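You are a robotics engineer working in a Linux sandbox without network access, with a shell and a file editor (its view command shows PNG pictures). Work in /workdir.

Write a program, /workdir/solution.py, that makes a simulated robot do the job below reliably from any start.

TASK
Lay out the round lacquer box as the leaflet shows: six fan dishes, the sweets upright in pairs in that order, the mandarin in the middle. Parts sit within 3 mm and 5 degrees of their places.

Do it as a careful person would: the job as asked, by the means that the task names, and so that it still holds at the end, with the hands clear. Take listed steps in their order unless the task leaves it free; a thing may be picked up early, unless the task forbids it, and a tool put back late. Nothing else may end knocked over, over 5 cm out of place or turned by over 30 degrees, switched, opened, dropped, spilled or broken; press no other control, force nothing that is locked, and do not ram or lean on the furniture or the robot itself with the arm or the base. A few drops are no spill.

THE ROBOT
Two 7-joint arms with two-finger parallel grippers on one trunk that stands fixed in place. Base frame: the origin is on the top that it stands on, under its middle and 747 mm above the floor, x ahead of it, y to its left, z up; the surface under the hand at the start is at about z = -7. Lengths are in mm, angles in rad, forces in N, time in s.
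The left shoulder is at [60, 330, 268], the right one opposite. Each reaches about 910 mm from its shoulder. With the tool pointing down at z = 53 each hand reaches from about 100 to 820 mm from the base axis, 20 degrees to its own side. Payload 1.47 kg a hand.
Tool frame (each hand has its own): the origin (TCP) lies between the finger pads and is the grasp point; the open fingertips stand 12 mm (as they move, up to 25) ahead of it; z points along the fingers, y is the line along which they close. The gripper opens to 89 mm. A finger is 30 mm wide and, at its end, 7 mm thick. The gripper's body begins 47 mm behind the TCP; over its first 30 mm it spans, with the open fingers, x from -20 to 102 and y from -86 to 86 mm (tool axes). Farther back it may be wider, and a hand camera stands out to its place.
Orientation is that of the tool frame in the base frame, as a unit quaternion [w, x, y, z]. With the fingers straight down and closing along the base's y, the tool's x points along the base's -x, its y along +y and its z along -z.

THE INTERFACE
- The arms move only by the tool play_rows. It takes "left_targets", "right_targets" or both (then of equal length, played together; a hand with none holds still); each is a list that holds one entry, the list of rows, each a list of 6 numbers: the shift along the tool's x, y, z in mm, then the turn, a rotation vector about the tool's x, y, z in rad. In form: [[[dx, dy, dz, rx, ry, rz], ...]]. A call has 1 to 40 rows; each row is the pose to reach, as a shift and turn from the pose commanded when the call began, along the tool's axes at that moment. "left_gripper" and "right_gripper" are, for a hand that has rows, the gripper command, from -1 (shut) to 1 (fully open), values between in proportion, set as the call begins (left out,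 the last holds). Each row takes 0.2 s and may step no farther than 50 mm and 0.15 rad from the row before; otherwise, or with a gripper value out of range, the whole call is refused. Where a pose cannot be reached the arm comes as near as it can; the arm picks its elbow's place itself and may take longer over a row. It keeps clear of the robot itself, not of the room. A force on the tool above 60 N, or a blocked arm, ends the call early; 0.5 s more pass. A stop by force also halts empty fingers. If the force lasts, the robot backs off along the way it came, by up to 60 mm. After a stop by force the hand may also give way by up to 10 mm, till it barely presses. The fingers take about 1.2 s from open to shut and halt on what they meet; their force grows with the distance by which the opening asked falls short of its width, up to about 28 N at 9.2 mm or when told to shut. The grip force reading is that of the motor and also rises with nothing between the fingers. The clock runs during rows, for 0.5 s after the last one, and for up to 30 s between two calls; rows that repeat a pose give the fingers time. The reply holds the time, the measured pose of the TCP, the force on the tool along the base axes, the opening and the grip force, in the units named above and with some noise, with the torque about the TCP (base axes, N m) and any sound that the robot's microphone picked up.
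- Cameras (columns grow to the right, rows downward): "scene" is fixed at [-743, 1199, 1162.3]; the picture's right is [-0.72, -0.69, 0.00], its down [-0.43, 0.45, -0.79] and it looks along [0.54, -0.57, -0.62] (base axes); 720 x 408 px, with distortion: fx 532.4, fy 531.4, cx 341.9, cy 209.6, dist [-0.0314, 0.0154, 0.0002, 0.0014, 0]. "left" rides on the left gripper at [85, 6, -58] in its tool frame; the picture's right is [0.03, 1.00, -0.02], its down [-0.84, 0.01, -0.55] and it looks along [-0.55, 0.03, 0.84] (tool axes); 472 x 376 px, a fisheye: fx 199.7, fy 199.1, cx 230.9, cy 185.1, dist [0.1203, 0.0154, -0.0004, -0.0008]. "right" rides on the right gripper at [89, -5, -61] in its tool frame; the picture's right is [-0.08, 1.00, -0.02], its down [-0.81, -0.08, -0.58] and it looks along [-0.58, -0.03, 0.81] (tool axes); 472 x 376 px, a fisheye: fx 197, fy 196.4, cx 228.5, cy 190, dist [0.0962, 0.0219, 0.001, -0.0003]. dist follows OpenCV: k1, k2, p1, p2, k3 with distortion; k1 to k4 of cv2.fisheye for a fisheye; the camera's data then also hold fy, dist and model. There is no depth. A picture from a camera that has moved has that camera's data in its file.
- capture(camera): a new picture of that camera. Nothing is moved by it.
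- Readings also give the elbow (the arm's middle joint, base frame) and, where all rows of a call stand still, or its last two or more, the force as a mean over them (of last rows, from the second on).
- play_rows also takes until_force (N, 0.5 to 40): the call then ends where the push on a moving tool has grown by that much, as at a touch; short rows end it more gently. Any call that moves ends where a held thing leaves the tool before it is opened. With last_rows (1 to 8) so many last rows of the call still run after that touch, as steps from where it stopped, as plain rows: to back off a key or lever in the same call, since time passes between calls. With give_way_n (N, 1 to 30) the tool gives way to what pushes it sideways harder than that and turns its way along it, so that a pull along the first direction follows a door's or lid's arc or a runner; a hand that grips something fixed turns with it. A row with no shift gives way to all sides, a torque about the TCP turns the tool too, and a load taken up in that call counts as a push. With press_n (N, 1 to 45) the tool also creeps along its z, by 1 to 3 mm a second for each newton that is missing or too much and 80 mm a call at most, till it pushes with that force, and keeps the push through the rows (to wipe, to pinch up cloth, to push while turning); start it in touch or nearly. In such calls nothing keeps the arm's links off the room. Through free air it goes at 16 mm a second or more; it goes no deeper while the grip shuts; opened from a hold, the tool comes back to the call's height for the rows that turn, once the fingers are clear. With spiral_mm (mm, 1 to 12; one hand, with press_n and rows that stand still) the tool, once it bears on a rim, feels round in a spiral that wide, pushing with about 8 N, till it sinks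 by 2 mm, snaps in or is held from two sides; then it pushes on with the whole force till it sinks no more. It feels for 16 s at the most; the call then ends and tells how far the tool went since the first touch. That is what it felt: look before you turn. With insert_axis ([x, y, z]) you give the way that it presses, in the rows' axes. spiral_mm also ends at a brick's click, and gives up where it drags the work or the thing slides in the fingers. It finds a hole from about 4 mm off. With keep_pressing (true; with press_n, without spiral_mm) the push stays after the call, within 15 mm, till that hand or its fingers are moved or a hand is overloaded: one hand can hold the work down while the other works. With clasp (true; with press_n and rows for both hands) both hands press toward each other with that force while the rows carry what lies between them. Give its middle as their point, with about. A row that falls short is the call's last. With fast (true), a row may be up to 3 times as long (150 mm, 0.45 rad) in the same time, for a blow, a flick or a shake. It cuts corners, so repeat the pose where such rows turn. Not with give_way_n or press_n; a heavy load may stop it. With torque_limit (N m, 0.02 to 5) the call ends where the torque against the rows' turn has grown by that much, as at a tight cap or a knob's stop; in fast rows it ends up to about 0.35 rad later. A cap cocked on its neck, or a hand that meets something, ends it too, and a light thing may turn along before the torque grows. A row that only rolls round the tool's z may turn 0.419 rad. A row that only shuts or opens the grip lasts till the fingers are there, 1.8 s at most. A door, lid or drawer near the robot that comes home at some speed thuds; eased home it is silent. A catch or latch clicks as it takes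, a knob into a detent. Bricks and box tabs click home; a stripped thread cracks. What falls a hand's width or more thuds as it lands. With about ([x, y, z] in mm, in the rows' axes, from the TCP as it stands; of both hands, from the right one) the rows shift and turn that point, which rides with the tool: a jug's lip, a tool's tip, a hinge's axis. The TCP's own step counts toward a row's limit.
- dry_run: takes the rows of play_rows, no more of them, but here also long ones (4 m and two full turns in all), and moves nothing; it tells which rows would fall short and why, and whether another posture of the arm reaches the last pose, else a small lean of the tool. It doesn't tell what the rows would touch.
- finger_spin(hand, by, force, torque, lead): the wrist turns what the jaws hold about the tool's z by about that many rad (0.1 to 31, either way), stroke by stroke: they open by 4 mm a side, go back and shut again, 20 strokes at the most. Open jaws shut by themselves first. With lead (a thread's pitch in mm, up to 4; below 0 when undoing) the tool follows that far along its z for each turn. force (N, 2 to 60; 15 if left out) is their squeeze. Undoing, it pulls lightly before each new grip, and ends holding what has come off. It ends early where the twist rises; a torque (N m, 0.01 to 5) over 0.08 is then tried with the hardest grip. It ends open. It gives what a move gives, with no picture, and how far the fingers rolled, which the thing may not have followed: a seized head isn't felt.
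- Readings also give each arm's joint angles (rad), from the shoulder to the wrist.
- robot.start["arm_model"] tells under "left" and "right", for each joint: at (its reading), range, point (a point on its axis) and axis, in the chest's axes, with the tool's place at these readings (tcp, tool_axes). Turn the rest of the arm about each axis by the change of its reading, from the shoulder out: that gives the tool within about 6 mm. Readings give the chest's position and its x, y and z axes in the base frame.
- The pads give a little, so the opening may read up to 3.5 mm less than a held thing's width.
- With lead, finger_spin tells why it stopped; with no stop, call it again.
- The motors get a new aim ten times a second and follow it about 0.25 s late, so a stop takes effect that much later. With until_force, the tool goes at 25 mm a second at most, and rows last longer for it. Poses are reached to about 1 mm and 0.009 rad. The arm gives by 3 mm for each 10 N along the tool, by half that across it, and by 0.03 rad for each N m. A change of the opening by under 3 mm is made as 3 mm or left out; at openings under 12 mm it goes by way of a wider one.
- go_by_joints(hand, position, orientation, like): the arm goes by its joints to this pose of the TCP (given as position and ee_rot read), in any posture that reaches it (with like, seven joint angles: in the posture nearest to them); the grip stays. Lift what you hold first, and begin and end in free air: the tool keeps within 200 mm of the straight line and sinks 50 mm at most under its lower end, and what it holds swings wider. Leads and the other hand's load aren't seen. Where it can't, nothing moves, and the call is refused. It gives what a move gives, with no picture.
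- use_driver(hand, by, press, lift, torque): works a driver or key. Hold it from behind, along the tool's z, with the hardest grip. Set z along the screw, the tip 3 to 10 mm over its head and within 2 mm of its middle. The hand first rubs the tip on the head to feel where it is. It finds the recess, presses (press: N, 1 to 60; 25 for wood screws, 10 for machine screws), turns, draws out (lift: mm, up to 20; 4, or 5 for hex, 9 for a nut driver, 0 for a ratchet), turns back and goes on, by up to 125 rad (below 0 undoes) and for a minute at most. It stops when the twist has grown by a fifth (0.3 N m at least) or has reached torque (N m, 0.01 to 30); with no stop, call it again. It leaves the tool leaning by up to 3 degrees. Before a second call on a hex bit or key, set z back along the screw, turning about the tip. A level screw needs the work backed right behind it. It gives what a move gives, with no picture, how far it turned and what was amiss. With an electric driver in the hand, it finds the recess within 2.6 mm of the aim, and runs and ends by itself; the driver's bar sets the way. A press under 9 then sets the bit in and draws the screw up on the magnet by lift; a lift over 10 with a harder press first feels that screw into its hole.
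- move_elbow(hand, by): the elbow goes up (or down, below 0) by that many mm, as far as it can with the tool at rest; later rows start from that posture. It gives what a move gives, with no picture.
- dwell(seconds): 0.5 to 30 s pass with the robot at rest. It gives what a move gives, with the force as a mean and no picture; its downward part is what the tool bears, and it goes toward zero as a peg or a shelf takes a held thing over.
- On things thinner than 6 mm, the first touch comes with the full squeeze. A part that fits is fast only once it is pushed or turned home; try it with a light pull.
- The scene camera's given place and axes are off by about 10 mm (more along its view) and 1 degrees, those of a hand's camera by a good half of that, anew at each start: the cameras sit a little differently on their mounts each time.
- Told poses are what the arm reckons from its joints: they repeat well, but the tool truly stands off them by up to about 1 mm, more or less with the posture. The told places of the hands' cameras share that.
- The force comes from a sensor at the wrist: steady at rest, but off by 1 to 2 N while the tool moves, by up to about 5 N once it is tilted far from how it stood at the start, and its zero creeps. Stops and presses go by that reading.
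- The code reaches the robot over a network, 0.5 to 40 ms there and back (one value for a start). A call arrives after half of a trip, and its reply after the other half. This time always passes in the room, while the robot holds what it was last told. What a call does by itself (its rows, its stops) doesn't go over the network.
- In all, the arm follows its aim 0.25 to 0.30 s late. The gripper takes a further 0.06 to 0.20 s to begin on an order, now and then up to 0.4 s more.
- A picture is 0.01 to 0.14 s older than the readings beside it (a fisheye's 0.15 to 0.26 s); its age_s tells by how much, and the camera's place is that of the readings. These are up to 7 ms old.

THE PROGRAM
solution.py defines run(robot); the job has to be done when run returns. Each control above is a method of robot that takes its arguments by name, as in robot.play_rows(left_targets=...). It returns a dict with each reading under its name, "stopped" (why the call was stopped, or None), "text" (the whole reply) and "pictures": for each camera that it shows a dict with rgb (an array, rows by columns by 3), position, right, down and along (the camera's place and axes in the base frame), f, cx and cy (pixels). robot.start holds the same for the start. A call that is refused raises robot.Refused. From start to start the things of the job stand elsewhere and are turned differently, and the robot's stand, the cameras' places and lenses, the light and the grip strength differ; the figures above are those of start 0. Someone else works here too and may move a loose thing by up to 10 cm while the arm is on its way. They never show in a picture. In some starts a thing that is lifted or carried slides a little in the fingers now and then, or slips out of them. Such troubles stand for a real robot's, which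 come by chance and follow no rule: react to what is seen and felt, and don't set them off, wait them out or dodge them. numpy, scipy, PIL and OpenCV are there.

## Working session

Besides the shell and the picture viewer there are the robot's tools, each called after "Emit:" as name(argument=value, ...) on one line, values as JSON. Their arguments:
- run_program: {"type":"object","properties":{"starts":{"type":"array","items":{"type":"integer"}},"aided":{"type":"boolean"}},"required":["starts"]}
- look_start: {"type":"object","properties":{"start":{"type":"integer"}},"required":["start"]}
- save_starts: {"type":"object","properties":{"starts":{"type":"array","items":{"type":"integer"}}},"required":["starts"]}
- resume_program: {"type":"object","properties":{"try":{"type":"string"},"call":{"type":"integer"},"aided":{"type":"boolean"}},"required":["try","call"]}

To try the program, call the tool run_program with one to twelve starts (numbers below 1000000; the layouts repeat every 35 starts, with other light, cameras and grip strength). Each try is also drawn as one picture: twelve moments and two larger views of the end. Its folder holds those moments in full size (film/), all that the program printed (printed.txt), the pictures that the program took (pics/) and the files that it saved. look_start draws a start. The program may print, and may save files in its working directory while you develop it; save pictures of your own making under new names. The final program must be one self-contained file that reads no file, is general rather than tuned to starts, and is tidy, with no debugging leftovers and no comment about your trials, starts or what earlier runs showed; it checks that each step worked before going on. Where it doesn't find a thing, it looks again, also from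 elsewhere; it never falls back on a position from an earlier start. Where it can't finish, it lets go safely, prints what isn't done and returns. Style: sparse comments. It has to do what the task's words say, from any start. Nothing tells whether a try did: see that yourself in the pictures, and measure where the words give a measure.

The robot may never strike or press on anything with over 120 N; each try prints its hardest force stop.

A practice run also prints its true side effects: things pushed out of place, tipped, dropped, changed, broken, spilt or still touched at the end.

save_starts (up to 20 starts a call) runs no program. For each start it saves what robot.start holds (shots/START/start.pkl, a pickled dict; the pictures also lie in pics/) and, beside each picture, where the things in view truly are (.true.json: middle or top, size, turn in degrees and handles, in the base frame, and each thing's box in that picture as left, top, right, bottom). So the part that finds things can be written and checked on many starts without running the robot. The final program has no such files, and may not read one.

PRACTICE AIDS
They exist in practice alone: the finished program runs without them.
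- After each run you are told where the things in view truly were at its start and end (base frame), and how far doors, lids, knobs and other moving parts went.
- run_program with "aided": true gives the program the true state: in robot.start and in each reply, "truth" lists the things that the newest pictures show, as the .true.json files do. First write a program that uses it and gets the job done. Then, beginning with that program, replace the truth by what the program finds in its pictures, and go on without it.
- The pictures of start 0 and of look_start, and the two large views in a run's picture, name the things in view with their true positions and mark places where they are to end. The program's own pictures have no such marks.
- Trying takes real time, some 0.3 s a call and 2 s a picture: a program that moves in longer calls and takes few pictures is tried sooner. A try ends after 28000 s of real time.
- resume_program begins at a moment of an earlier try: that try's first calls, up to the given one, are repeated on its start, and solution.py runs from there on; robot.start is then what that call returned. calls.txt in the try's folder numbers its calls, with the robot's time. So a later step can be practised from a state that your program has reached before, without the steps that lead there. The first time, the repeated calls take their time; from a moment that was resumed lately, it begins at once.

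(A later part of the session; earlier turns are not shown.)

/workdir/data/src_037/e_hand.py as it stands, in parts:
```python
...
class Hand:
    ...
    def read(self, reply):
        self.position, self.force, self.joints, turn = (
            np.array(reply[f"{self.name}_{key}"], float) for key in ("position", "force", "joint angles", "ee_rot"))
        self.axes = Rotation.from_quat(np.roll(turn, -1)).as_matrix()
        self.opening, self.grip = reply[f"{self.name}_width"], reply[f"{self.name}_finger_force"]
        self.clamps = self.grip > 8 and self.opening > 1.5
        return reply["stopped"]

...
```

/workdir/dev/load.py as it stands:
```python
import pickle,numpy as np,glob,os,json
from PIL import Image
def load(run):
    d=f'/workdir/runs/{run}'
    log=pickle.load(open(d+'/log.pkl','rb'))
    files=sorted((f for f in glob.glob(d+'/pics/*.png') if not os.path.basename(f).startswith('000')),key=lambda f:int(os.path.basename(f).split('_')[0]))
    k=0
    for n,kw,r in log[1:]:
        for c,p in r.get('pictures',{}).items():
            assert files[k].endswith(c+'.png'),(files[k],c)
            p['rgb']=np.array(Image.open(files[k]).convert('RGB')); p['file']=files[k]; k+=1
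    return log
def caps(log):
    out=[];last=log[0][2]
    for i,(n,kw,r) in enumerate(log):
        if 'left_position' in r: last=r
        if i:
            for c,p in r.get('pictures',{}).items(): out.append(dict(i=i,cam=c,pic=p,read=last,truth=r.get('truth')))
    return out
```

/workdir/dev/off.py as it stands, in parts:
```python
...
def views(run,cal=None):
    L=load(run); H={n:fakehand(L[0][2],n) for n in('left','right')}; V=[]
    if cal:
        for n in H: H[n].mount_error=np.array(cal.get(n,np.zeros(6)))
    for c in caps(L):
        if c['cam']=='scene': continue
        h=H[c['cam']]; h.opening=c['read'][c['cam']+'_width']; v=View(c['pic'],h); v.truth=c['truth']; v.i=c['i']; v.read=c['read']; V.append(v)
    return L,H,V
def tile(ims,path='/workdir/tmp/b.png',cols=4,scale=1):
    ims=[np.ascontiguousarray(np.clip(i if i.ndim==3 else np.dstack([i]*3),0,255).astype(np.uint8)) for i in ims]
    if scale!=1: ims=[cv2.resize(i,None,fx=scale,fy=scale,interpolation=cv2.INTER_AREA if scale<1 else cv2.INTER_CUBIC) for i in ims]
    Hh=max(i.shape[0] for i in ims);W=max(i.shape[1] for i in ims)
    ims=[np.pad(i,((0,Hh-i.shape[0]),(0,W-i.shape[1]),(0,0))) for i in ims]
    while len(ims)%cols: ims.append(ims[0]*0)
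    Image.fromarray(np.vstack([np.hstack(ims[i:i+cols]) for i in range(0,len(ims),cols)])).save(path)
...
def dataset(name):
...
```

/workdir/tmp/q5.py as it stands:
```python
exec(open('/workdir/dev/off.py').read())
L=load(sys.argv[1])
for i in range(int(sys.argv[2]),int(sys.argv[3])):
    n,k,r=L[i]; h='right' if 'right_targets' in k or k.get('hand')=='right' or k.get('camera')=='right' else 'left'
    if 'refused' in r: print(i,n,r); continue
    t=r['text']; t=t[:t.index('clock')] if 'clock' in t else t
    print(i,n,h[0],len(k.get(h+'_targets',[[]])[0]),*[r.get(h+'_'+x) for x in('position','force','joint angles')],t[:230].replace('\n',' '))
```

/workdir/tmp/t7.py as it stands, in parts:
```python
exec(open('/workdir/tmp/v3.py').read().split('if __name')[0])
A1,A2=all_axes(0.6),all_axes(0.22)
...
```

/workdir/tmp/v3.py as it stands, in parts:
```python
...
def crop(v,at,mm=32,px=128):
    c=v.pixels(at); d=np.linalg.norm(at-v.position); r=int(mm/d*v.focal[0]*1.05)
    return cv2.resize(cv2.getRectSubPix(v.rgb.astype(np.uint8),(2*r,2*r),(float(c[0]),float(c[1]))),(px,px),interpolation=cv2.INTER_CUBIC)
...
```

```bash
cd /workdir && cat nt; cat tmp/e16.py; cat dev/rec.py | head -130; cat tmp/t9.py
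```

```text
#!/bin/bash
# nt RUN FROM TO : notes between two calls, shortened
awk -F/ -v a=${2:-0} -v b=${3:-99999} '$1+0>=a && $1+0<=b && $1+0>0' runs/$1/notes.txt | sed -E 's/stopped in row ([0-9]+) \((left|right) hand\):?/stop\1/; s/ +/ /g; s/\[ /[/g; s/ \]/]/g' | cut -c1-${W:-170}
_P_DISH, _P_SWEET = 0.5, 0.5
_carry = Job.carry
def _sab(self, move):
    S, P, h, t, g = self.scene, self.planner, move.hand, move.thing, move.grasp
    if 'rng' not in _S: _S['rng'] = np.random.default_rng(int(S.box.at[0] * 10)); _S['done'] = set()
    rng, key = _S['rng'], (t.kind, sum(x.kind == t.kind and x.place is not None for x in S.things))
    if move.target.place is None or key in _S['done']: return _carry(self, move)
    _S['done'].add(key)
    if rng.random() > (_P_DISH if t.kind == 'dish' else _P_SWEET): return _carry(self, move)
    mode = rng.choice(['target', 'box', 'box', 'way']); d = span(move.put - move.pick)
    share = dict(target=1 - rng.uniform(0, 15) / d, box=1 - min(rng.uniform(15, 130) / d, 1), way=rng.uniform(0, 1))[mode]
    p = h.between(move.pick, move.put, share)[0]; p[3] = move.put[3] + np.clip(p[3] - move.put[3], -.5, .5)
    h.follow(P.carry_route(h, t, g, h.pose, p), 30.0)
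    if t.kind in SWEETS and rng.random() < 0.7:
        q = h.pose.copy(); q[4] = 0.95 if g.tilt < 0.4 else -0.3; q[2] += 6
        if h.strain(q) < 1 and h.out_of_reach([q]) is None: h.follow([q])
    h.settle_at(g.width + 10); h.settle_at(g.tight); _note('SABOTAGE', t.kind, mode, h.pose)
    raise Trouble('sab ' + t.kind[:2])
Job.carry = _sab


# ---- development recorder (not part of the final program) ----
import pickle as _pickle, traceback as _tb, time as _time
np.set_printoptions(precision=1, suppress=True, linewidth=200)
_NOTES = []
class _Rec:
    def __init__(s, robot):
        s._r = robot; s.start = robot.start; s.Refused = robot.Refused; s.log = [('start', {}, robot.start)]; s.pics = 0; s.real = 0
    def __getattr__(s, name):
        f = getattr(s._r, name)
        def call(**k):
            t = _time.time()
            try: r = f(**k)
            except s._r.Refused as e:
                s.log.append((name, k, {'refused': str(e)})); raise
            s.real += _time.time() - t
            s.pics += len(r.get('pictures', {})); s.log.append((name, k, r)); return r
        return call
def _note(*a): _NOTES.append(f'{len(_REC.log)-1}/p{_REC.pics} ' + ' '.join(f'{x:.2f}' if isinstance(x, float) else str(x) for x in a))
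def _true(kind, at, hand, now=False):
    T = next((r['truth'] for n, k, r in _REC.log[::-1] if (now or n == 'capture') and r.get('truth')), [])
    T = [t for t in T if kind.split()[0] in t['name'] and 'centre' in t]
    if not T: return None
    t = min(T, key=lambda t: span(np.array(t['centre']) - at)); p = np.r_[t['centre'][:2], t['foot_top_z'][0] - hand.table]; y = np.radians(t['yaw'])
    if kind == 'dish': y += np.pi / 2; p = p + 2.85 * t['size'][0] / 106.4 * unit(y)
    return p, y, t['tilt']
def _err(th, hand):
    kind = getattr(th, 'kind', 'lacquer'); t = _true(kind, th.at, hand)
    if t is None or kind != 'lacquer' and span(t[0] - th.at) > 25: return ''
    y = f' {np.degrees(wrapped(th.yaw - t[1], SIXTH if kind == "lacquer" else 2 * np.pi)):.1f}deg' if kind in ('dish', 'lacquer') else ''
    return f'E{th.at - t[0]}{y}' + (f' TILT{t[2]}' if t[2] else '')
def _wrap(owner, name, after):
    f = owner[name] if isinstance(owner, dict) else getattr(owner, name)
    def g(*a, **k):
        r = f(*a, **k); after(r, *a, **k); return r
    owner.__setitem__(name, g) if isinstance(owner, dict) else setattr(owner, name, g)
_S = {}
_wrap(globals(), 'fit_outline', lambda r, *a, **k: _S.update(share=float(r[1])))
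_wrap(globals(), 'fit_dish', lambda r, *a, **k: _S.update(col='', fit=r[0]))
_wrap(globals(), 'fit_round', lambda r, *a, **k: _S.update(fit=replace(r[0])))
_wrap(globals(), 'colour_misfit', lambda r, *a, **k: _S.update(col=float(r)))
_wrap(globals(), 'fit_mount', lambda r, v, *a, **k: _note('mount', v[0].hand.name, r[0][:3], np.degrees(r[0][3:]), _err(r[1], v[0].hand), f's{r[1].scale:.4f}', float(r[2]), 'table', float(v[0].hand.table)))
_wrap(Scene, 'track', lambda r, s, v, t: _note(' track', t.kind[:5], bool(r), _S['share'], _S['col'], _S['con'], _err(t, v[0].hand)))
_wrap(Scene, 'track_box', lambda r, s, v, *a: _note(' box', bool(r), _S['share'], _err(s.box, v[0].hand)))
_wrap(Scene, 'detect', lambda r, s, v, kinds, *a: _note('detect', kinds[0], a, 'unseen', ''.join(k[0] for k in s.unseen(PLACES)), [f'{t.kind[0]}{t.belief:.2f}{_err(t, v[0].hand) or t.at}' for t in s.things if t.place is None and t.kind in kinds]))
def _inh(r, s, m):
    h = m.hand; yaw = h.yaw(h.pose); x = m.grasp.held(m.thing, h.position - h.table * UP, yaw); tr = _true(m.thing.kind, x.at, h, True)
    _note(' held', tr and span(tr[0] - x.at) < 20 and (turned(tr[0] - x.at, -yaw), tr[2]))
_wrap(Job, 'carry', _inh)
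_wrap(Hand, 'lower', lambda r, h, *a: _note(' lower', float(r), h.force, _REC.log[-1][2]['stopped'] and _REC.log[-1][2]['stopped'][:30]))
_wrap(Hand, 'move', lambda r, h, *a, **k: r and not k and _note(' STOP', r, h.force))
_wrap(Hand, 'out_of_reach', lambda r, h, p: r is not None and _note(' dry', r, _REC.log[-1][2]['text'][:150]))
_wrap(Hand, 'settle_at', lambda r, h, o: _note(' grip', float(o), h.opening, _REC.log[-1][2][h.name + '_finger_force']))
_wrap(Hand, 'straighten', lambda r, h: _note(' straighten', h.joints))
_wrap(Job, 'choose', lambda m, *a: _note(f'TURN {m.target.yaw - m.thing.yaw:.2f}' if m.is_push and m.thing.kind == 'dish' else 'PUSH' if m.is_push else 'ROLL' if m.rolled else 'PLAN', getattr(m.thing, 'kind', 'BOX')[:5], m.hand.name, float(m.cost), m.pick, getattr(m.target, 'place', ''), m.put, m.grasp.offset, float(m.opening)))
def _rel(s, t, at=None): g = s.scene.target(t.place); return turned((t.at if at is None else at) - g.at, -g.yaw)[:2]
_wrap(Job, 'measure', lambda r, s, t, *a: t.place is not None and _note(' MISS', t.kind[:5], t.place, bool(r), _rel(s, t), _err(t, s.hand)))
_wrap(globals(), 'contrast', lambda r, *a, **k: _S.update(con=float(r)))
_D = dict(hand=[], track=[], box=[], detect=[], views=[], guess=[], confirm=[])
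def _d(t): return None if t is None else dict(vars(t), cls=type(t).__name__, at=t.at.copy())
def _before(owner, n, fn):
    f = getattr(owner, n)
    def g(*a, **k):
        e = fn(*a, **k); r = f(*a, **k); e and e(r); return r
    setattr(owner, n, g)
def _tr(s, V, t, *a):
    _S.update(col='', con='')
    e = dict(v=[v.k for v in V], was=_d(t), past=[_d(b) for b in s.bodies(t.at, t, 130)], true=_true(t.kind, t.at, V[0].hand), white=s.white, box=_d(s.box), id=id(t)); _D['track'].append(e)
    return lambda r: e.update(now=_d(t), ok=r)
def _bx(s, V, held=()):
    e = dict(v=[v.k for v in V], was=_d(s.box), things=[_d(b) for b in s.parts(s.box.at)], held=[_d(h) for h in held], true=_true('lacquer', s.box.at, V[0].hand)); _D['box'].append(e)
    return lambda r: e.update(now=_d(s.box), ok=r)
_before(Scene, 'track', _tr); _before(Scene, 'track_box', _bx)
_before(Scene, 'detect', lambda s, V, kind, around, reach: _D['detect'].append(dict(v=[v.k for v in V], kind=kind, around=around, reach=reach, box=_d(s.box), things=[_d(t) for t in s.things], white=s.white, past=[_d(s.tray)])))
def _tt(kind, at):
    T = next((r['truth'] for n, k, r in _REC.log[::-1] if n == 'capture' and any(kind.split()[0] in t['name'] and 'centre' in t and span(np.array(t['centre']) - at) < 25 for t in r.get('truth') or []) and r is not None), []) if 0 else [t for n, k, r in _REC.log[-20:] if n == 'capture' for t in r.get('truth') or []]
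    T = sorted((t for t in T if kind.split()[0] in t['name'] and 'centre' in t and span(np.array(t['centre']) - at) < 25), key=lambda t: span(np.array(t['centre']) - at))
    return T[0] if T else None
def _scn(s, V): return dict(v=[v.k for v in V], box=_d(s.box), things=[_d(t) for t in s.things], white=s.white, past=[_d(s.tray)])
def _cf(s, V, g, eye):
    e = dict(_scn(s, V), was=_d(g), eye=eye, true=_tt(g.kind, g.at)); _D['confirm'].append(e); n = len(s.things)
    def done(r):
        t, sh = _S['lie']; T = e['true']; e['ok'] = len(s.things) > n
        _note('CONFIRM', g.kind[:5], e['ok'], t.at, t.place, f'lean{np.degrees(np.arccos(t.up[2])):.0f} s{sh:.2f}', _S.get('col'), 'true', T and (T['tilt'], np.array(T['centre']) - t.middle - V[0].hand.table * UP))
    return done
_before(Scene, 'confirm', _cf)
_wrap(globals(), 'lie_of_round', lambda r, *a: _S.update(lie=r)); _wrap(globals(), 'lie_of_dish', lambda r, *a: _S.update(lie=r))
_before(Scene, 'guesses', lambda s, V, kind, around, reach: _D['guess'].append(dict(_scn(s, V), kind=kind, around=around, reach=reach)) or (lambda r: _note('GUESS', kind[:5], around, [f'{g.at}{g.belief:.2f}' for g in r[:4]])))
def _lk(r, h): r.k = len(_D['views']); _D['views'].append(dict(i=len(_REC.log) - 1, hand=h.name, opening=r.opening))
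_wrap(Hand, 'look', _lk)
_JOB = []
_wrap(Job, '__init__', lambda r, s, robot: _JOB.insert(0, s))
def _score():
    J = _JOB[0]; S = J.scene; b = _true('lacquer', S.box.at, J.hand); out = []
    B = b and Box(b[0], S.box.yaw + wrapped(b[1] - S.box.yaw, SIXTH), S.box.scale)
    for kind, keys in PLACES.items():
        out.append(kind[0])
        for key in keys:
            t = B and _true(kind, B.place(key).at, J.hand); e = t and span(t[0] - B.place(key).at)
            out.append((f'{J.miss(key):.1f}' if S.placed(key) else '-') + (f'/{e:.1f}' + (f'T{t[2]}' if t[2] else '') if t and e < 25 else ''))
    return ' '.join(out)
_print = print
def print(*a):
    _note('PRINT', *a); _S['n'] = _S.get('n', 0) + 1
    if _S['n'] < 7 or not a[0].startswith('Trying'): _print(a[0].replace('Trying again: ', '')[-700:])
_run = run
def run(robot):
    global _REC
    _REC = rec = _Rec(robot); t = _time.time(); _NOTES.clear(); _S.clear(); [v.clear() for v in _D.values()]
    try: _run(rec)
    except Exception:
        print(_tb.format_exc()[-900:])
    finally:
        try: _print(_score())
        except Exception: _print(_tb.format_exc()[-300:])
        _print(f'calls {len(rec.log)} pics {rec.pics} real {_time.time() - t:.0f} s, robot {rec.real:.0f} s')
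        if type(robot).__name__ != 'Replay':
            for n, k, r in rec.log[1:]:
                for p in r.get('pictures', {}).values(): p['rgb'] = None
            _D['hands'] = {h.name: {k: getattr(h, k) for k in ('name', 'mount', 'mount_error', 'table', 'wood', 'base', 'side')} for h in _JOB[0].hands}
            _pickle.dump(_D, open('data.pkl', 'wb'))
            _pickle.dump(rec.log, open('log.pkl', 'wb')); open('notes.txt', 'w').write('\n'.join(_NOTES) + '\n')
exec(open('/workdir/dev/off.py').read())
import time
def scene(e):
    S=Scene(); S.box=e.box; S.tray=e.past[0]; S.things=[replace(t,up=np.array(getattr(t,'up',UP))) for t in e.things]; S.white=e.white; S.room=types.SimpleNamespace(gap=lambda p:np.full(p.shape[:-1],99.0)); return S
if __name__=='__main__':
  for name in ('034_start20','034_start31'):
    D=dataset(name)
    for e in D.detect:
        if e.kind!='dish' and e.reach==150:
            S=scene(e); t=time.time(); G=S.guesses(e.v,e.kind,e.around,170)
            print(name,e.n,e.kind[:5],e.around,f'{time.time()-t:.1f}',[f'{g.at[:2].round()} {g.belief:.2f} {unlikeness(e.v,g,S.white):.1f}' for g in G[:4]],[(t['centre'][:2],t['tilt']) for t in e.v[0].truth if e.kind in t['name']])
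```

```bash
cd /workdir && grep -E "SABOTAGE|CONFIRM|ROLL|PUSH|PRINT" runs/037_start20/notes.txt | grep -v dish | cut -c1-210 | head -70
```

```text
100/p23 PRINT Trying again: sab di
218/p42 PRINT Trying again: sab di
343/p59 PRINT Trying again: sab di
479/p80 PRINT Trying again: sab di
550/p91 SABOTAGE sesame ball box [340.9 -42.7  82.6   2.1  -0. ]
550/p91 PRINT Trying again: sab se
583/p98 CONFIRM sesam True [341.  -38.2  15.6] None lean103 s0.63 0.77 true (89, array([ 1. ,  2.2, -0.8]))
584/p98 ROLL sesam right 1.53 [357.  -50.3  47.6   4.9   1.1] None [ 250.4 -231.3   37.     4.8   -0.5] [-20.1   0.  -32. ] 43.90
635/p106 CONFIRM sesam False [ 212.1 -269.9    3.4] None lean0 s0.26 2.91 true None
653/p111 CONFIRM sesam True [ 295.9 -399.1    7.3] None lean90 s0.47 3.12 true None
654/p111 ROLL sesam right 12.21 [ 290.7 -418.5   39.3    4.8    1.1] None [ 366.1 -110.6   36.2    0.4    1.1] [-20.1   0.  -32. ] 43.90
663/p112 PRINT Trying again: the sesame ball is not squarely in the fingers
696/p119 CONFIRM sesam False [ 216.2 -272.5    1.3] None lean0 s0.26 2.75 true None
718/p124 CONFIRM sesam False [ 253.1 -307.7   24.4] None lean52 s0.19 2.17 true None
737/p129 CONFIRM sesam False [ 296.3 -329.6   34.2] None lean103 s0.21 1.94 true None
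759/p136 CONFIRM sesam True [338.3 -36.1  15. ] None lean142 s0.67 1.01 true (89, array([ 0.7,  2.1, -0.2]))
760/p136 ROLL sesam right 1.84 [341.1 -20.6  44.5   0.6   1.1] None [ 251.4 -233.2   32.5    4.8   -0.5] [-15.8   0.  -29.5] 37.90
820/p144 CONFIRM sesam True [ 259.  -246.6    4.2] None lean0 s0.74 0.63 true (0, array([ 1. , -0.4,  1.4]))
823/p144 PRINT Trying again: the arm fell short
853/p147 PUSH sesam right 0.32 [365.8 -29.9  54.9   6.    0. ] (0, 1) [367.8 -33.5  54.9   6.    0. ] [  0.    4.  -43.2] 33.11
882/p150 SABOTAGE sesame ball box [337.9 -49.5  81.5   5.3  -0. ]
882/p150 PRINT Trying again: sab se
915/p157 CONFIRM sesam True [295.6 -49.9   0. ] None lean0 s0.42 2.08 true None
916/p157 PUSH sesam right 12.81 [274.2 -53.4  39.9   0.5   0.2] None [265.8 -51.8  39.9   0.4   0.2] [  7.6 -22.3 -39.9] 69.76
924/p159 PRINT Trying again: the sesame ball is not where it was
955/p168 CONFIRM sesam True [ 296.4 -148.9    4.2] None lean0 s0.68 0.43 true (0, array([-0.4, -0.1,  1.6]))
986/p171 PUSH sesam left 0.07 [327.6 -23.7  53.7   3.6   0. ] (0, -1) [326.  -26.6  53.7   3.6   0. ] [  0.   -4.  -43.2] 33.11
1028/p176 PUSH green right 0.06 [428.9 -36.4  42.4   3.1   0. ] (1, -1) [431.6 -39.9  42.4   3.1   0. ] [  0.  -31.8 -30.8] 88.70
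1061/p185 CONFIRM green False [252.8  57.5   0.8] None lean0 s0.30 4.80 true None
1077/p190 CONFIRM green False [301.  -32.2  15.6] None lean77 s0.34 5.55 true None
1093/p195 CONFIRM green False [332.9 154.9  10.8] None lean0 s0.26 5.27 true None
1115/p202 CONFIRM green True [ 258.7 -155.2    4.2] None lean0 s0.70 0.17 true (0, array([0.3, 0.2, 1.6]))
1116/p202 PUSH green right 0.12 [412.4 -14.7  55.3   5.8   0. ] (1, -1) [411.4 -10.7  55.3   5.8   0. ] [  0.   -4.  -43.2] 33.11
1143/p205 PRINT Trying again: stopped in row 12 (right hand): the held thing left the tool; the commanded pose is now the measured one
1172/p212 CONFIRM green True [ 259.7 -155.     4.2] None lean0 s0.73 0.34 true (0, array([ 0.3, -0. ,  1.6]))
1201/p215 PUSH green left 0.43 [462.8  28.5  42.2   2.4   0. ] (1, 1) [467.3  29.3  42.2   2.4   0. ] [ -8.   31.8 -30.8] 88.70
1239/p220 PUSH cocoa right 0.25 [442.2  64.1  51.    2.3   0. ] (2, -1) [445.9  64.   51.    2.3   0. ] [  0.    0.  -39.6] 13.00
1277/p225 PUSH cocoa right 0.45 [436.4  90.9  53.4   1.4   0.2] (2, 1) [438.4  92.4  53.4   1.4   0.2] [  9.7   0.  -42.1] 13.00
1314/p230 PUSH rose  right 0.06 [395.8 130.3  55.    2.    0. ] (3, -1) [396.9 135.2  55.    2.    0. ] [  0.    4.  -43.2] 33.11
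1343/p233 SABOTAGE rose coconut ball target [365.7 135.4  82.2   2.1   0. ]
1343/p233 PRINT Trying again: sab ro
1376/p240 CONFIRM rose  True [357.8 139.3  12. ] (3, 1) lean0 s0.78 1.60 true (0, array([ 0.2, -0.3,  1.9]))
1392/p241 SABOTAGE almond cookie way [ 391.3 -143.4   80.2    3.5    0. ]
1392/p241 PRINT Trying again: sab al
1428/p248 CONFIRM almon True [ 377.  -140.5    4.2] None lean0 s0.75 0.63 true (0, array([ 0. ,  0.5, -0.3]))
1454/p251 PUSH almon right 0.10 [289.1  92.7  51.5   3.5   0. ] (4, 1) [286.6  93.1  51.5   3.5   0. ] [  0.    0.  -39.6] 13.00
1491/p256 PUSH almon right 0.09 [312.3 118.5  51.    2.5   0. ] (4, -1) [310.6 122.3  51.    2.5   0. ] [  0.    0.  -39.6] 13.00
1519/p259 SABOTAGE taro swirl puff target [294.1   3.5  81.6   4.1   0. ]
1519/p259 PRINT Trying again: sab ta
1552/p266 CONFIRM taro  True [295.   27.6  16.2] None lean77 s0.77 1.12 true None
1555/p266 ROLL taro  left 2.97 [279.7  14.4  48.2   4.8   1.1] None [ 295.3 -156.7   40.4    0.6   -0.2] [-20.1   0.  -32. ] 37.90
1606/p274 CONFIRM taro  True [265.6 -39.3   3.7] None lean65 s0.66 1.10 true None
1607/p274 ROLL taro  left 2.23 [253.6 -47.7  39.9   1.7  -0.2] None [ 275.6 -152.    39.8    1.2    0.8] [ 14.6   0.  -36.2] 43.90
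1651/p282 CONFIRM taro  True [ 258.8 -156.2    7.9] None lean116 s0.74 0.72 true None
1655/p282 ROLL taro  right 0.01 [ 265.1 -141.7   37.5    0.4    1.1] None [ 308.  -217.1   32.5    1.1   -0.5] [-15.8   0.  -29.5] 43.90
1695/p290 CONFIRM taro  True [ 308.4 -210.7    4.2] None lean0 s0.78 0.41 true None
1724/p293 PUSH taro  right 0.34 [277.1  43.7  54.4   0.3   0. ] (5, -1) [273.1  44.8  54.4   0.2   0. ] [  0.   -4.  -43.2] 33.11
1754/p296 SABOTAGE taro swirl puff box [309.6   3.5  87.3   1.    0.9]
1754/p296 PRINT Trying again: sab ta
1819/p316 CONFIRM taro  False [ 742.1 -233.9   19.8] None lean90 s0.22 6.41 true None
1842/p321 CONFIRM taro  False [117.1 269.4  11.5] None lean65 s0.40 5.97 true None
1861/p326 CONFIRM taro  False [280.  586.3   1.6] None lean142 s0.55 7.10 true None
1862/p326 PUSH taro  left 0.38 [303.3  34.8  42.6   5.2   0. ] (5, -1) [306.9  33.5  42.6   5.2   0. ] [  0.  -31.8 -30.8] 88.70
1898/p335 CONFIRM taro  False [287.7   8.1   4.8] None lean0 s0.35 5.72 true None
1914/p340 CONFIRM taro  False [444.2 -19.4   4.2] None lean0 s0.34 6.60 true None
1930/p345 CONFIRM taro  False [407.4  15.    6. ] None lean0 s0.39 6.45 true None
1972/p360 CONFIRM taro  False [ 767.3 -265.8   17.8] None lean90 s0.24 5.36 true None
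1994/p365 CONFIRM taro  False [ 695.7 -199.9   28.4] None lean77 s0.20 7.60 true None
2014/p370 CONFIRM taro  False [123.7 279.8  -6.2] None lean0 s0.42 6.18 true None
2064/p388 CONFIRM taro  False [ 758.5 -250.4   18.9] None lean90 s0.24 5.55 true None
```

```bash
cd /workdir && cat tmp/pp.py; cat tmp/v3.py; cat dev/off.py; ls runs/037_start20 runs/037_start20/film | head -40; W=150 ./nt 037_start20 1750 1790
```

```text
import sys,glob,numpy as np,cv2
from PIL import Image
ims=[]
for a in sys.argv[1:]:
    if not a.isdigit(): run=a; continue
    f=[x for x in sorted(glob.glob(f'/workdir/runs/{run}/pics/*.png'),key=lambda f:int(f.split('/')[-1].split('_')[0])) if not x.split('/')[-1].startswith('000')][int(a)-1]; im=np.array(Image.open(f).convert('RGB')); cv2.putText(im,f'{run} p{a}',(3,14),0,0.5,(255,255,0),1); ims.append(im)
c=min(3,len(ims))
while len(ims)%c: ims.append(ims[0]*0)
Image.fromarray(np.vstack([np.hstack(ims[i:i+c]) for i in range(0,len(ims),c)])).save('/workdir/tmp/b.png')
exec(open('/workdir/dev/off.py').read())
def crop(v,at,mm=32,px=128):
    c=v.pixels(at); d=np.linalg.norm(at-v.position); r=int(mm/d*v.focal[0]*1.05)
    return cv2.resize(cv2.getRectSubPix(v.rgb.astype(np.uint8),(2*r,2*r),(float(c[0]),float(c[1]))),(px,px),interpolation=cv2.INTER_CUBIC)
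if __name__=='__main__':
  ims=[]
  D=dataset('035_start14')
  for k in (0,1,2,3,4,7,8,9,11,12,13,15):
    e=D.x[k]; at=np.r_[e['true']['centre'][:2] if e['true'] else e['at'][:2],14]
    row=[crop(D.views[i],at) for i in e['v']]; cv2.putText(row[0],f"{np.degrees(np.arccos(e['up'][2])):.0f}",(2,14),0,0.5,(255,255,255),1); ims+=row
  tile(ims,cols=10)
# offline harness: loads src modules and builds Views from logs
import sys,glob,pickle,types; sys.path.insert(0,'/workdir/dev')
from load import *
from PIL import Image
for _f in sorted(glob.glob('/workdir/src/*.py')): exec(compile(open(_f).read(),_f,'exec'),globals())
np.set_printoptions(precision=2,suppress=True,linewidth=190)
def fakehand(start,name):
    q=start[name+'_ee_rot']; R=Rotation.from_quat([*q[1:],q[0]]).as_matrix(); p,A=camera_place(start['pictures'][name])
    return types.SimpleNamespace(name=name,mount=(R.T@(p-start[name+'_position']),R.T@A),mount_error=np.zeros(6),opening=88.7,base=np.array([60,330 if name=='left' else -330,0.]),wood=np.zeros(2),table=-5.0)
def views(run,cal=None):
    L=load(run); H={n:fakehand(L[0][2],n) for n in('left','right')}; V=[]
    if cal:
        for n in H: H[n].mount_error=np.array(cal.get(n,np.zeros(6)))
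    for c in caps(L):
        if c['cam']=='scene': continue
        h=H[c['cam']]; h.opening=c['read'][c['cam']+'_width']; v=View(c['pic'],h); v.truth=c['truth']; v.i=c['i']; v.read=c['read']; V.append(v)
    return L,H,V
def tile(ims,path='/workdir/tmp/b.png',cols=4,scale=1):
    ims=[np.ascontiguousarray(np.clip(i if i.ndim==3 else np.dstack([i]*3),0,255).astype(np.uint8)) for i in ims]
    if scale!=1: ims=[cv2.resize(i,None,fx=scale,fy=scale,interpolation=cv2.INTER_AREA if scale<1 else cv2.INTER_CUBIC) for i in ims]
    Hh=max(i.shape[0] for i in ims);W=max(i.shape[1] for i in ims)
    ims=[np.pad(i,((0,Hh-i.shape[0]),(0,W-i.shape[1]),(0,0))) for i in ims]
    while len(ims)%cols: ims.append(ims[0]*0)
    Image.fromarray(np.vstack([np.hstack(ims[i:i+cols]) for i in range(0,len(ims),cols)])).save(path)
def cal011(s):
    c=pickle.load(open('/workdir/tmp/cal.pkl','rb')); return {n:c[s,n][:6] for n in('left','right') if (s,n) in c}
def setup011(s):
    c=pickle.load(open('/workdir/tmp/cal2.pkl','rb')); L,H,V=views(f'011_start{s}',{n:c[s,n][:6] for n in('left','right') if (s,n) in c})
    x=c.get((s,'left'),c[s,'right']); B=Box(x[6:9],x[9],x[10])
    for n in H: H[n].wood=wood_chroma([v for v in V if v.hand.name==n],B)
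    S=[v for n in H for v in [w for w in V if w.hand.name==n][:3]]
    return L,H,V,S,B
def truths(V,key):
    out=[]
    for v in V:
        for t in v.truth or []:
            if any(k in t['name'] for k in key) and 'centre' in t and not any(o['name']==t['name'] and np.hypot(*(np.array(o['centre'])-t['centre'])[:2])<5 for o in out): out.append(t)
    return out
def dish_truth(t):
    s=t['size'][0]/106.4; yaw=np.radians(t['yaw']+90); return Thing('dish',np.r_[t['centre'][:2],t['foot_top_z'][0]]+(DISH_MIDDLE-79.3)*s*unit(yaw),yaw)
def obj(d):
    if d is None: return None
    d=dict(d); return globals()[d.pop('cls')](**d)
def dataset(name):
    D=pickle.load(open(f'/workdir/data/{name}.pkl' if os.path.exists(f'/workdir/data/{name}.pkl') else f'/workdir/runs/{name}/data.pkl','rb')); L=load(name); H={n:types.SimpleNamespace(**h) for n,h in D['hands'].items()}; V=[]
    for v in D['views']:
        h=H[v['hand']]; h.opening=v['opening']; r=L[v['i']][2]; w=View(r['pictures'][h.name],h); w.truth=r.get('truth'); w.i=v['i']; V.append(w)
    for k in('hand','track','box','detect','guess','confirm'):
        for e in D.setdefault(k,[]):
            e['n']=e['v'][0]+1; e['v']=[V[i] for i in e['v']]
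            for f in('was','now','box'):
                if f in e: e[f]=obj(e[f])
            for f in('past','things','held'):
                if f in e: e[f]=[obj(x) for x in e[f]]
        D[k]=[types.SimpleNamespace(**e) for e in D[k]]
    D['views']=V; D['log']=L; D['hands']=H
    return types.SimpleNamespace(**D)
def overlay(v,pts,crop=None,zoom=3,colors=((0,255,0),(255,0,255),(0,200,255)),mask=True):
    im=v.rgb*(0.6+0.4*v.unhidden[...,None]) if mask else v.rgb
    im=cv2.resize(im,None,fx=zoom,fy=zoom,interpolation=cv2.INTER_CUBIC); P=[]
    for p,c in zip(pts,colors):
        q=(v.pixels(p)+0.5)*zoom-0.5; P.append(q)
        for x,y in q: cv2.circle(im,(int(round(x)),int(round(y))),1,c,-1)
    if crop:
        c=(P[0].min(0)+P[0].max(0))/2; w,h=crop if isinstance(crop,tuple) else (crop,crop)
        im=cv2.getRectSubPix(np.clip(im,0,255).astype(np.uint8),(w,h),(float(c[0]),float(c[1])))
    return im
def sil(t,v): return t.at+silhouette(t,v)[0] if t.kind!='dish' else t.at+t.scale*turned(RIM_POINTS,t.yaw)
def runs(*a): return sorted(f for x in a for f in os.listdir('/workdir/runs') if f==x or f.startswith(x) and '_' not in x)
runs/037_start20:
calls.txt
data.pkl
film
film.png
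log.pkl
notes.txt
pics
printed.txt
solution.py

runs/037_start20/film:
00_0s.png
01_83s.png
02_144s.png
03_293s.png
04_577s.png
05_883s.png
06_1088s.png
07_1492s.png
08_2040s.png
09_2646s.png
10_2936s.png
11_3298s.png
1752/p296 grip 39.90 39.60 0.10
1754/p296 grip 27.90 27.60 0.10
1754/p296 SABOTAGE taro swirl puff box [309.6 3.5 87.3 1. 0.9]
1754/p296 PRINT Trying again: sab ta
1762/p296 lower -0.22 [0.6 -0.8 0.2] None
1764/p296 grip 31.00 30.80 0.00
1772/p298 box True 0.92 E[0.5 -0.1 0.2] -0.4deg
1772/p298 track dish True 0.99 E[-0.5 -0.9 0.2] -0.3deg
1772/p298 track dish True 0.99 E[-0.2 -0.5 0.2] -0.1deg
1772/p298 track cocoa True 0.95 1.04 0.83 E[-0. -0.9 0.2]
1772/p298 track cocoa True 1.00 0.94 0.86 E[0.2 0. 0.2]
1772/p298 track sesam True 0.86 1.01 0.39 E[0.6 -0.7 0.2]
1772/p298 track green True 0.92 0.81 0.38 E[-0.5 -1.4 0.2]
1772/p298 track rose True 1.00 2.04 0.32 E[0.4 0.5 0.2]
1772/p298 track almon True 0.96 2.26 0.17 E[0.2 -0.4 0.2]
1772/p298 track dish True 0.89 E[0.7 -1. 0.2] -0.6deg
1772/p298 track dish True 0.98 E[0.1 0.5 0.2] -0.2deg
1772/p298 track dish False 0.64 E[-0.2 -0.4 0.2] 0.1deg
1775/p299 box True 0.91 E[1.1 0.2 -0.3] -0.4deg
1775/p299 track sesam True 0.76 0.66 0.36 E[1.7 -1.3 -0.3]
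1775/p299 track sesam False 0.62 0.02 E[-10.2 11.5 -0.3]
1775/p299 track dish True 0.93 E[0.5 -0.3 -0.3] -0.1deg
1775/p299 MISS dish (0,) True [-0.4 0.6] E[0.5 -0.3 -0.3] -0.1deg
1775/p299 track dish True 0.84 E[-0.4 -0.4 -0.3] -0.6deg
1775/p299 track sesam True 0.95 5.91 0.45 E[-13.3 20. -0.3]
1775/p299 track green True 0.85 1.37 0.33 E[1. -0.1 -0.3]
1775/p299 track rose True 1.00 1.61 0.31 E[0.2 1. -0.4]
1775/p299 track almon True 1.00 1.74 0.19 
1775/p299 track taro True 0.99 1.20 0.53 
1775/p299 GUESS taro [361.4 53.3 -0.4] []
1781/p301 GUESS taro [446.5 -149.7 4.2] []
1787/p303 GUESS taro [343.8 -196.5 0.] []
```

```bash
cd /workdir && cat > tmp/cr.py <<'E'
# cr.py RUN x y z mm n...  : crops about a point from pictures n
exec(open('/workdir/tmp/v3.py').read().split("if __name__")[0])
def show(specs,px=230,cols=5):
    ims=[];DS={}
    for run,at,mm,ns in specs:
        D=DS.setdefault(run,None) or dataset(run); DS[run]=D
        for n in ns:
            im=crop(D.views[n-1],np.array(at,float),mm,px); cv2.putText(im,f'{run[9:]}p{n}',(2,14),0,0.5,(255,255,0),1); ims.append(im)
    tile(ims,cols=min(cols,len(ims)))
if __name__=='__main__':
    specs=[]
    for s in ' '.join(sys.argv[1:]).split(','):
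        a=s.split(); specs.append((a[0],[float(x) for x in a[1:4]],float(a[4]),[int(x) for x in a[5:]]))
    show(specs)
E
python tmp/cr.py 037_start20 330 0 20 70 296 297 298 299 , 037_start20 330 0 20 70 335
```

```text
(no output)
```

View /workdir/tmp/b.png

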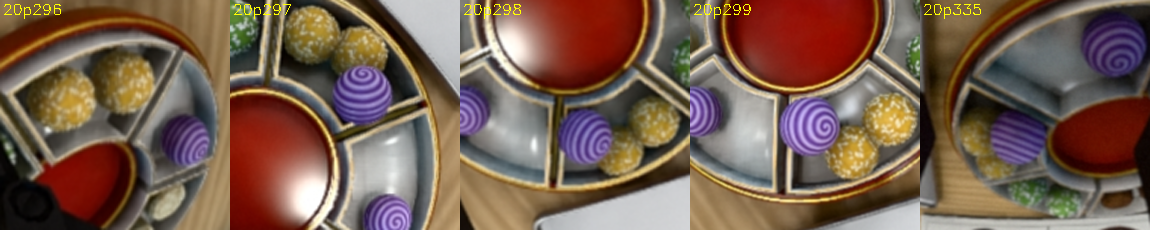

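```bash
cd /workdir && cat > sb <<'E'
#!/bin/bash
# sb RUN from to
W=${W:-125} ./nt $1 ${2:-0} ${3:-99999} | grep -E "${G:-SABOTAGE|CONFIRM|ROLL|PUSH|PRINT|PLAN}" | grep -v "sab " | sed -E 's/(PLAN|PUSH|ROLL) ([a-z]+) (left|right) ([0-9.]+) (\[[^]]*\]) (None|\([^)]*\)) (\[[^]]*\]).*/\1 \2 \4 \5 \6 \7/; s/Trying again: //; s/array//; s/([0-9]{2,})\.[0-9]*/\1/g'
E
chmod +x sb; G="SABOTAGE|CONFIRM|ROLL|PRINT|sesam.*right|sesam.*left" ./sb 037_start31 500 1900 | head -70
```

```text
512/p90 CONFIRM sesam True [350 -264 8.4] None lean77 s0.78 0.95 true (89, ([-0.3, 1.7, -1.2]))
515/p90 ROLL sesam 0.00 [348 -251 40 6. -0.2] None [315 -318 34 2.2 1.1]
565/p98 CONFIRM sesam True [308 -332 4.3] None lean0 s0.64 1.45 true (0, ([-0.4, 0.2, 1.9]))
566/p98 PLAN sesam 0.56 [312 -339 39 5.3 0.] (0, -1) [345 -118 47 5.7 0.]
574/p99 PRINT the fingers met something beside the sesame ball
597/p106 CONFIRM sesam True [308 -331 4.3] None lean0 s0.63 1.32 true (0, ([-0.4, -0.1, 1.9]))
598/p106 PLAN sesam 0.62 [312 -338 39 2.1 0.] (0, -1) [345 -118 47 2.6 0.]
606/p107 PRINT the fingers met something beside the sesame ball
629/p114 CONFIRM sesam True [308 -331 4.3] None lean0 s0.64 1.47 true (0, ([-0.6, -0.4, 1.9]))
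630/p114 PLAN sesam 0.60 [312 -324 39 4.2 0.] (0, -1) [345 -118 47 2.6 0.]
654/p117 PUSH sesam 0.12 [335 -119 57 2. 0.] (0, -1) [334 -123 57 2. 0.]
670/p119 PLAN sesam 1.23 [255 -327 40 5.2 0.2] (0, 1) [370 -112 49 5.9 0.2]
696/p122 PUSH sesam 0.46 [374 -114 57 3.1 0.] (0, 1) [376 -117 57 3.1 0.]
726/p125 SABOTAGE green tea ball box [426 -119 83 3.8 0.]
759/p132 CONFIRM green False [358 -140 1.] None lean0 s0.26 5.30 true None
775/p137 CONFIRM green False [278 62 8.8] None lean0 s0.35 7.26 true None
791/p142 CONFIRM green False [385 68 10] None lean0 s0.29 6.92 true None
821/p149 CONFIRM green False [442 -267 1.5] None lean0 s0.27 4.27 true None
842/p154 CONFIRM green False [249 -328 49] None lean103 s0.23 4.12 true None
860/p159 CONFIRM green False [366 -442 11] None lean90 s0.26 5.22 true None
886/p166 CONFIRM green False [231 -268 27] None lean90 s0.28 4.64 true (0, ([-23, 17, -21]))
904/p171 CONFIRM green False [383 -418 -2.3] None lean0 s0.37 4.31 true None
926/p176 CONFIRM green False [446 -269 -0.5] None lean0 s0.26 4.33 true None
970/p189 CONFIRM green True [478 -165 4.3] None lean142 s0.66 1.54 true (89, ([-0.6, 1. , -0.1]))
973/p189 ROLL green 0.86 [462 -170 32 1.2 -0.5] None [303 -318 34 2.3 1.1]
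981/p190 PRINT the arm fell short
985/p190 ROLL green 0.93 [465 -173 34 4.6 1.1] None [304 -317 32 5.4 -0.5]
1028/p198 CONFIRM green True [300 -334 7.8] None lean77 s0.60 0.97 true (89, ([-1.4, 1.4, -0.5]))
1035/p198 ROLL green 0.90 [289 -327 39 0.6 -0.2] None [339 -318 34 2.2 1.1]
1083/p206 CONFIRM green True [335 -324 4.3] None lean0 s0.64 2.18 true (0, ([0.3, -0.6, 1.9]))
1147/p212 SABOTAGE green tea ball box [346 -152 90 5.2 0.9]
1182/p219 CONFIRM green True [356 -127 30] None lean116 s0.43 0.25 true (32, ([-0.3, -1.8, -1.6]))
1183/p219 ROLL green 0.48 [340 -128 60 4.3 1.1] None [320 -314 32 5.9 -0.5]
1233/p227 CONFIRM green True [319 -335 8.7] None lean65 s0.68 1.11 true (53, ([0.2, 1.9, 0.5]))
1237/p227 ROLL green 0.00 [319 -329 43 2.8 0.6] None [368 -374 32 5.9 -0.5]
1288/p235 CONFIRM green True [368 -393 4.3] None lean0 s0.71 1.58 true (0, ([-0.1, 0.6, 1.9]))
1429/p251 SABOTAGE rose coconut ball box [336 -84 83 2.7 -0.]
1462/p258 CONFIRM rose True [345 -8.5 10] None lean52 s0.65 0.11 true (0, ([-1. , 0.5, -0.1]))
1463/p258 ROLL rose 2.95 [337 -11 49 5.8 0.] None [291 -198 40 0.5 0.8]
1511/p266 CONFIRM rose True [281 -211 8.6] None lean154 s0.69 0.11 true (54, ([-0.1, 0.8, 0.6]))
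1514/p266 ROLL rose 1.50 [261 -207 40 4.1 1.1] None [207 -284 37 4.5 -0.5]
1521/p267 PRINT the arm fell short
1529/p267 ROLL rose 1.63 [263 -202 40 2.1 1.1] None [197 -267 37 3.8 -0.5]
1580/p275 CONFIRM rose True [189 -285 7.4] None lean77 s0.73 1.45 true (89, ([-0.8, 1.2, -0.6]))
1586/p275 ROLL rose 3.78 [189 -279 42 1.3 0.6] None [208 -245 32 3.7 -0.5]
1636/p283 CONFIRM rose True [203 -251 4.3] None lean0 s0.69 1.11 true (0, ([-0.4, -0.2, 1.6]))
1777/p299 SABOTAGE almond cookie way [260 -27 82 3.4 -0.]
1810/p306 CONFIRM almon False [492 -57 33] None lean38 s0.28 4.72 true None
1826/p311 CONFIRM almon True [446 -6. 16] None lean90 s0.43 3.18 true None
1860/p319 CONFIRM almon False [449 1.9 6.] None lean90 s0.28 5.79 true None
1876/p324 CONFIRM almon False [347 -197 -2.7] None lean51 s0.33 3.66 true None
1892/p329 CONFIRM almon False [286 52 16] None lean77 s0.39 2.43 true None
```

```bash
cd /workdir && ./nt 037_start31 566 576; ./nt 037_start31 600 608; python tmp/q5.py 037_start31 570 575 | cut -c1-200; G="SABOTAGE|CONFIRM.*True|ROLL|PRINT|PUSH|PLAN" ./sb 037_start31 1700 9900 | head -40; python tmp/cr.py 037_start31 308 -332 10 70 99 100 , 037_start31 300 0 20 90 300 301 , 037_start31 446 -6 16 50 307 308  , 037_start31 286 52 16 50 325 326 327 328
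```

```text
566/p98 PLAN sesam right 0.56 [312.4 -339.1 39.5 5.3 0.] (0, -1) [345.1 -118.4 47.6 5.7 0.] [-8. 0. -35.2] 44.61
571/p99 track cocoa True 1.00 1.44 1.20 E[0.1 -0.5 0.6]
571/p99 track sesam True 1.00 1.25 0.74 E[-0.3 -0.6 0.6]
571/p99 track sesam True 0.88 1.47 0.84 E[0.1 -0.1 0.5]
574/p99 lower 11.64 [0.8 0.1 -0.3] stop4
574/p99 PRINT Trying again: the fingers met something beside the sesame ball
603/p107 track cocoa True 0.97 0.95 1.19 E[0.5 -0.2 0.6]
603/p107 track sesam True 1.00 1.40 0.74 E[0. -0.5 0.6]
603/p107 track sesam True 1.00 1.56 0.84 E[0.4 0.2 0.5]
606/p107 lower 11.74 [0.8 0.5 -0.1] stop3
606/p107 PRINT Trying again: the fingers met something beside the sesame ball
570 play_rows r 2 [344.1, -395.2, 83.0] [0.5, 0.0, 0.2] [1.004, -0.757, -1.4, 2.623, -0.623, 1.04, -1.922] 
571 capture r 0 None None None taken
572 play_rows r 6 [311.7, -338.8, 68.2] [1.2, 0.2, -0.4] [0.799, -0.71, -1.023, 2.937, -0.852, 0.833, -1.531] 
573 play_rows r 21 [312.6, -339.0, 46.3] [0.6, 0.1, -0.2] [0.848, -0.593, -1.112, 2.946, -0.892, 0.7, -1.52] 
574 play_rows r 10 [312.5, -338.9, 45.4] [0.8, 0.1, -0.3] [0.85, -0.588, -1.115, 2.946, -0.892, 0.693, -1.52] 
1712/p291 PUSH rose 0.67 [281 47 44 3.4 0.] (3, 1) [277 49 44 3.3 0.]
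1725/p293 PLAN almon 1.19 [397 -278 37 3.5 0.] (4, -1) [268 7. 48 3.3 0.]
1749/p296 PUSH almon 0.13 [273 14 53 2.7 0.] (4, -1) [269 16 53 2.7 0.]
1763/p298 PLAN almon 3.13 [223 -173 37 3.3 0.] (4, 1) [260 -12 48 3.4 0.]
1777/p299 SABOTAGE almond cookie way [260 -27 82 3.4 -0.]
1826/p311 CONFIRM almon True [446 -6. 16] None lean90 s0.43 3.18 true None
1827/p311 PUSH almon 8.04 [444 -5.5 60 0.6 0.] None [435 -3.2 60 0.6 0.]
1998/p360 CONFIRM almon True [391 5.7 11] None lean52 s0.47 1.90 true None
2002/p360 PUSH almon 9.36 [414 24 42 3. 0.] None [421 30 42 3. 0.]
2031/p368 CONFIRM almon True [252 -8. 18] None lean26 s0.54 1.39 true (180, ([-0.8, 1. , -6.7]))
2032/p368 ROLL almon 3.36 [249 -16 54 5.4 0.6] None [378 -242 33 2.1 1.1]
2081/p376 CONFIRM almon True [356 -125 4.9] None lean39 s0.43 1.62 true None
2085/p376 PUSH almon 18 [385 -119 43 4.4 0.8] None [394 -117 43 4.4 0.8]
2131/p389 CONFIRM almon True [444 -8.4 15] None lean65 s0.44 1.04 true None
2132/p389 PUSH almon 8.49 [429 17 46 2.9 0.] None [425 24 46 2.9 0.]
2316/p444 CONFIRM almon True [392 5.2 12] None lean52 s0.51 1.87 true None
2317/p444 PUSH almon 8.09 [393 7. 56 0.3 0.] None [397 15 56 0.3 0.]
2352/p453 CONFIRM almon True [253 -7.6 18] None lean26 s0.53 0.96 true (180, ([-0.3, 0.6, -6.6]))
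2353/p453 ROLL almon 0.68 [251 -13 50 5.5 0.6] None [225 -228 30 1.8 1.1]
2465/p478 CONFIRM almon True [254 -10 21] None lean38 s0.49 1.07 true (180, ([0.6, -0. , -9.4]))
2469/p478 ROLL almon 1.66 [251 -12 57 2.9 0.] None [353 -231 33 0.7 0.6]
2537/p491 CONFIRM almon True [334 -95 19] None lean38 s0.48 2.28 true None
2538/p491 ROLL almon 4.40 [335 -94 56 0.8 0.3] None [257 -216 34 1.6 -0.5]
2647/p516 CONFIRM almon True [254 -10 18] None lean26 s0.55 1.02 true (180, ([0.1, -0. , -6.9]))
2652/p516 ROLL almon 3.79 [251 -18 54 5.4 0.6] None [318 -266 33 2.2 1.1]
2770/p541 CONFIRM almon True [255 -8.7 18] None lean26 s0.53 1.03 true (180, ([-0.1, -0.3, -6.8]))
2771/p541 ROLL almon 1.38 [255 -7.8 51 5.4 0.3] None [218 -236 35 1.3 0.6]
2878/p566 CONFIRM almon True [263 -14 16] None lean39 s0.45 1.63 true (180, ([-0.1, 0.8, -4.]))
2879/p566 PUSH almon 8.05 [265 -14 59 0.6 0.] None [274 -14 59 0.6 0.]
2912/p574 CONFIRM almon True [262 -13 25] None lean180 s0.47 1.77 true (180, ([0.4, -0.4, -12]))
2917/p574 ROLL almon 2.01 [272 -31 54 4.3 1.1] None [257 -216 34 1.6 -0.5]
3030/p599 CONFIRM almon True [262 -13 17] None lean26 s0.55 1.50 true (180, ([0.2, -0.2, -5.2]))
3030/p599 PRINT Giving up: a almond cookie could not be placed
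3032/p599 PRINT Not done: sesame ball, 2 of 2 not in place
3032/p599 PRINT Not done: almond cookie, 1 of 2 not in place
3032/p599 PRINT Not done: taro swirl puff, 2 of 2 not in place
3032/p599 PRINT Not done: mandarin, 1 of 1 not in place
```

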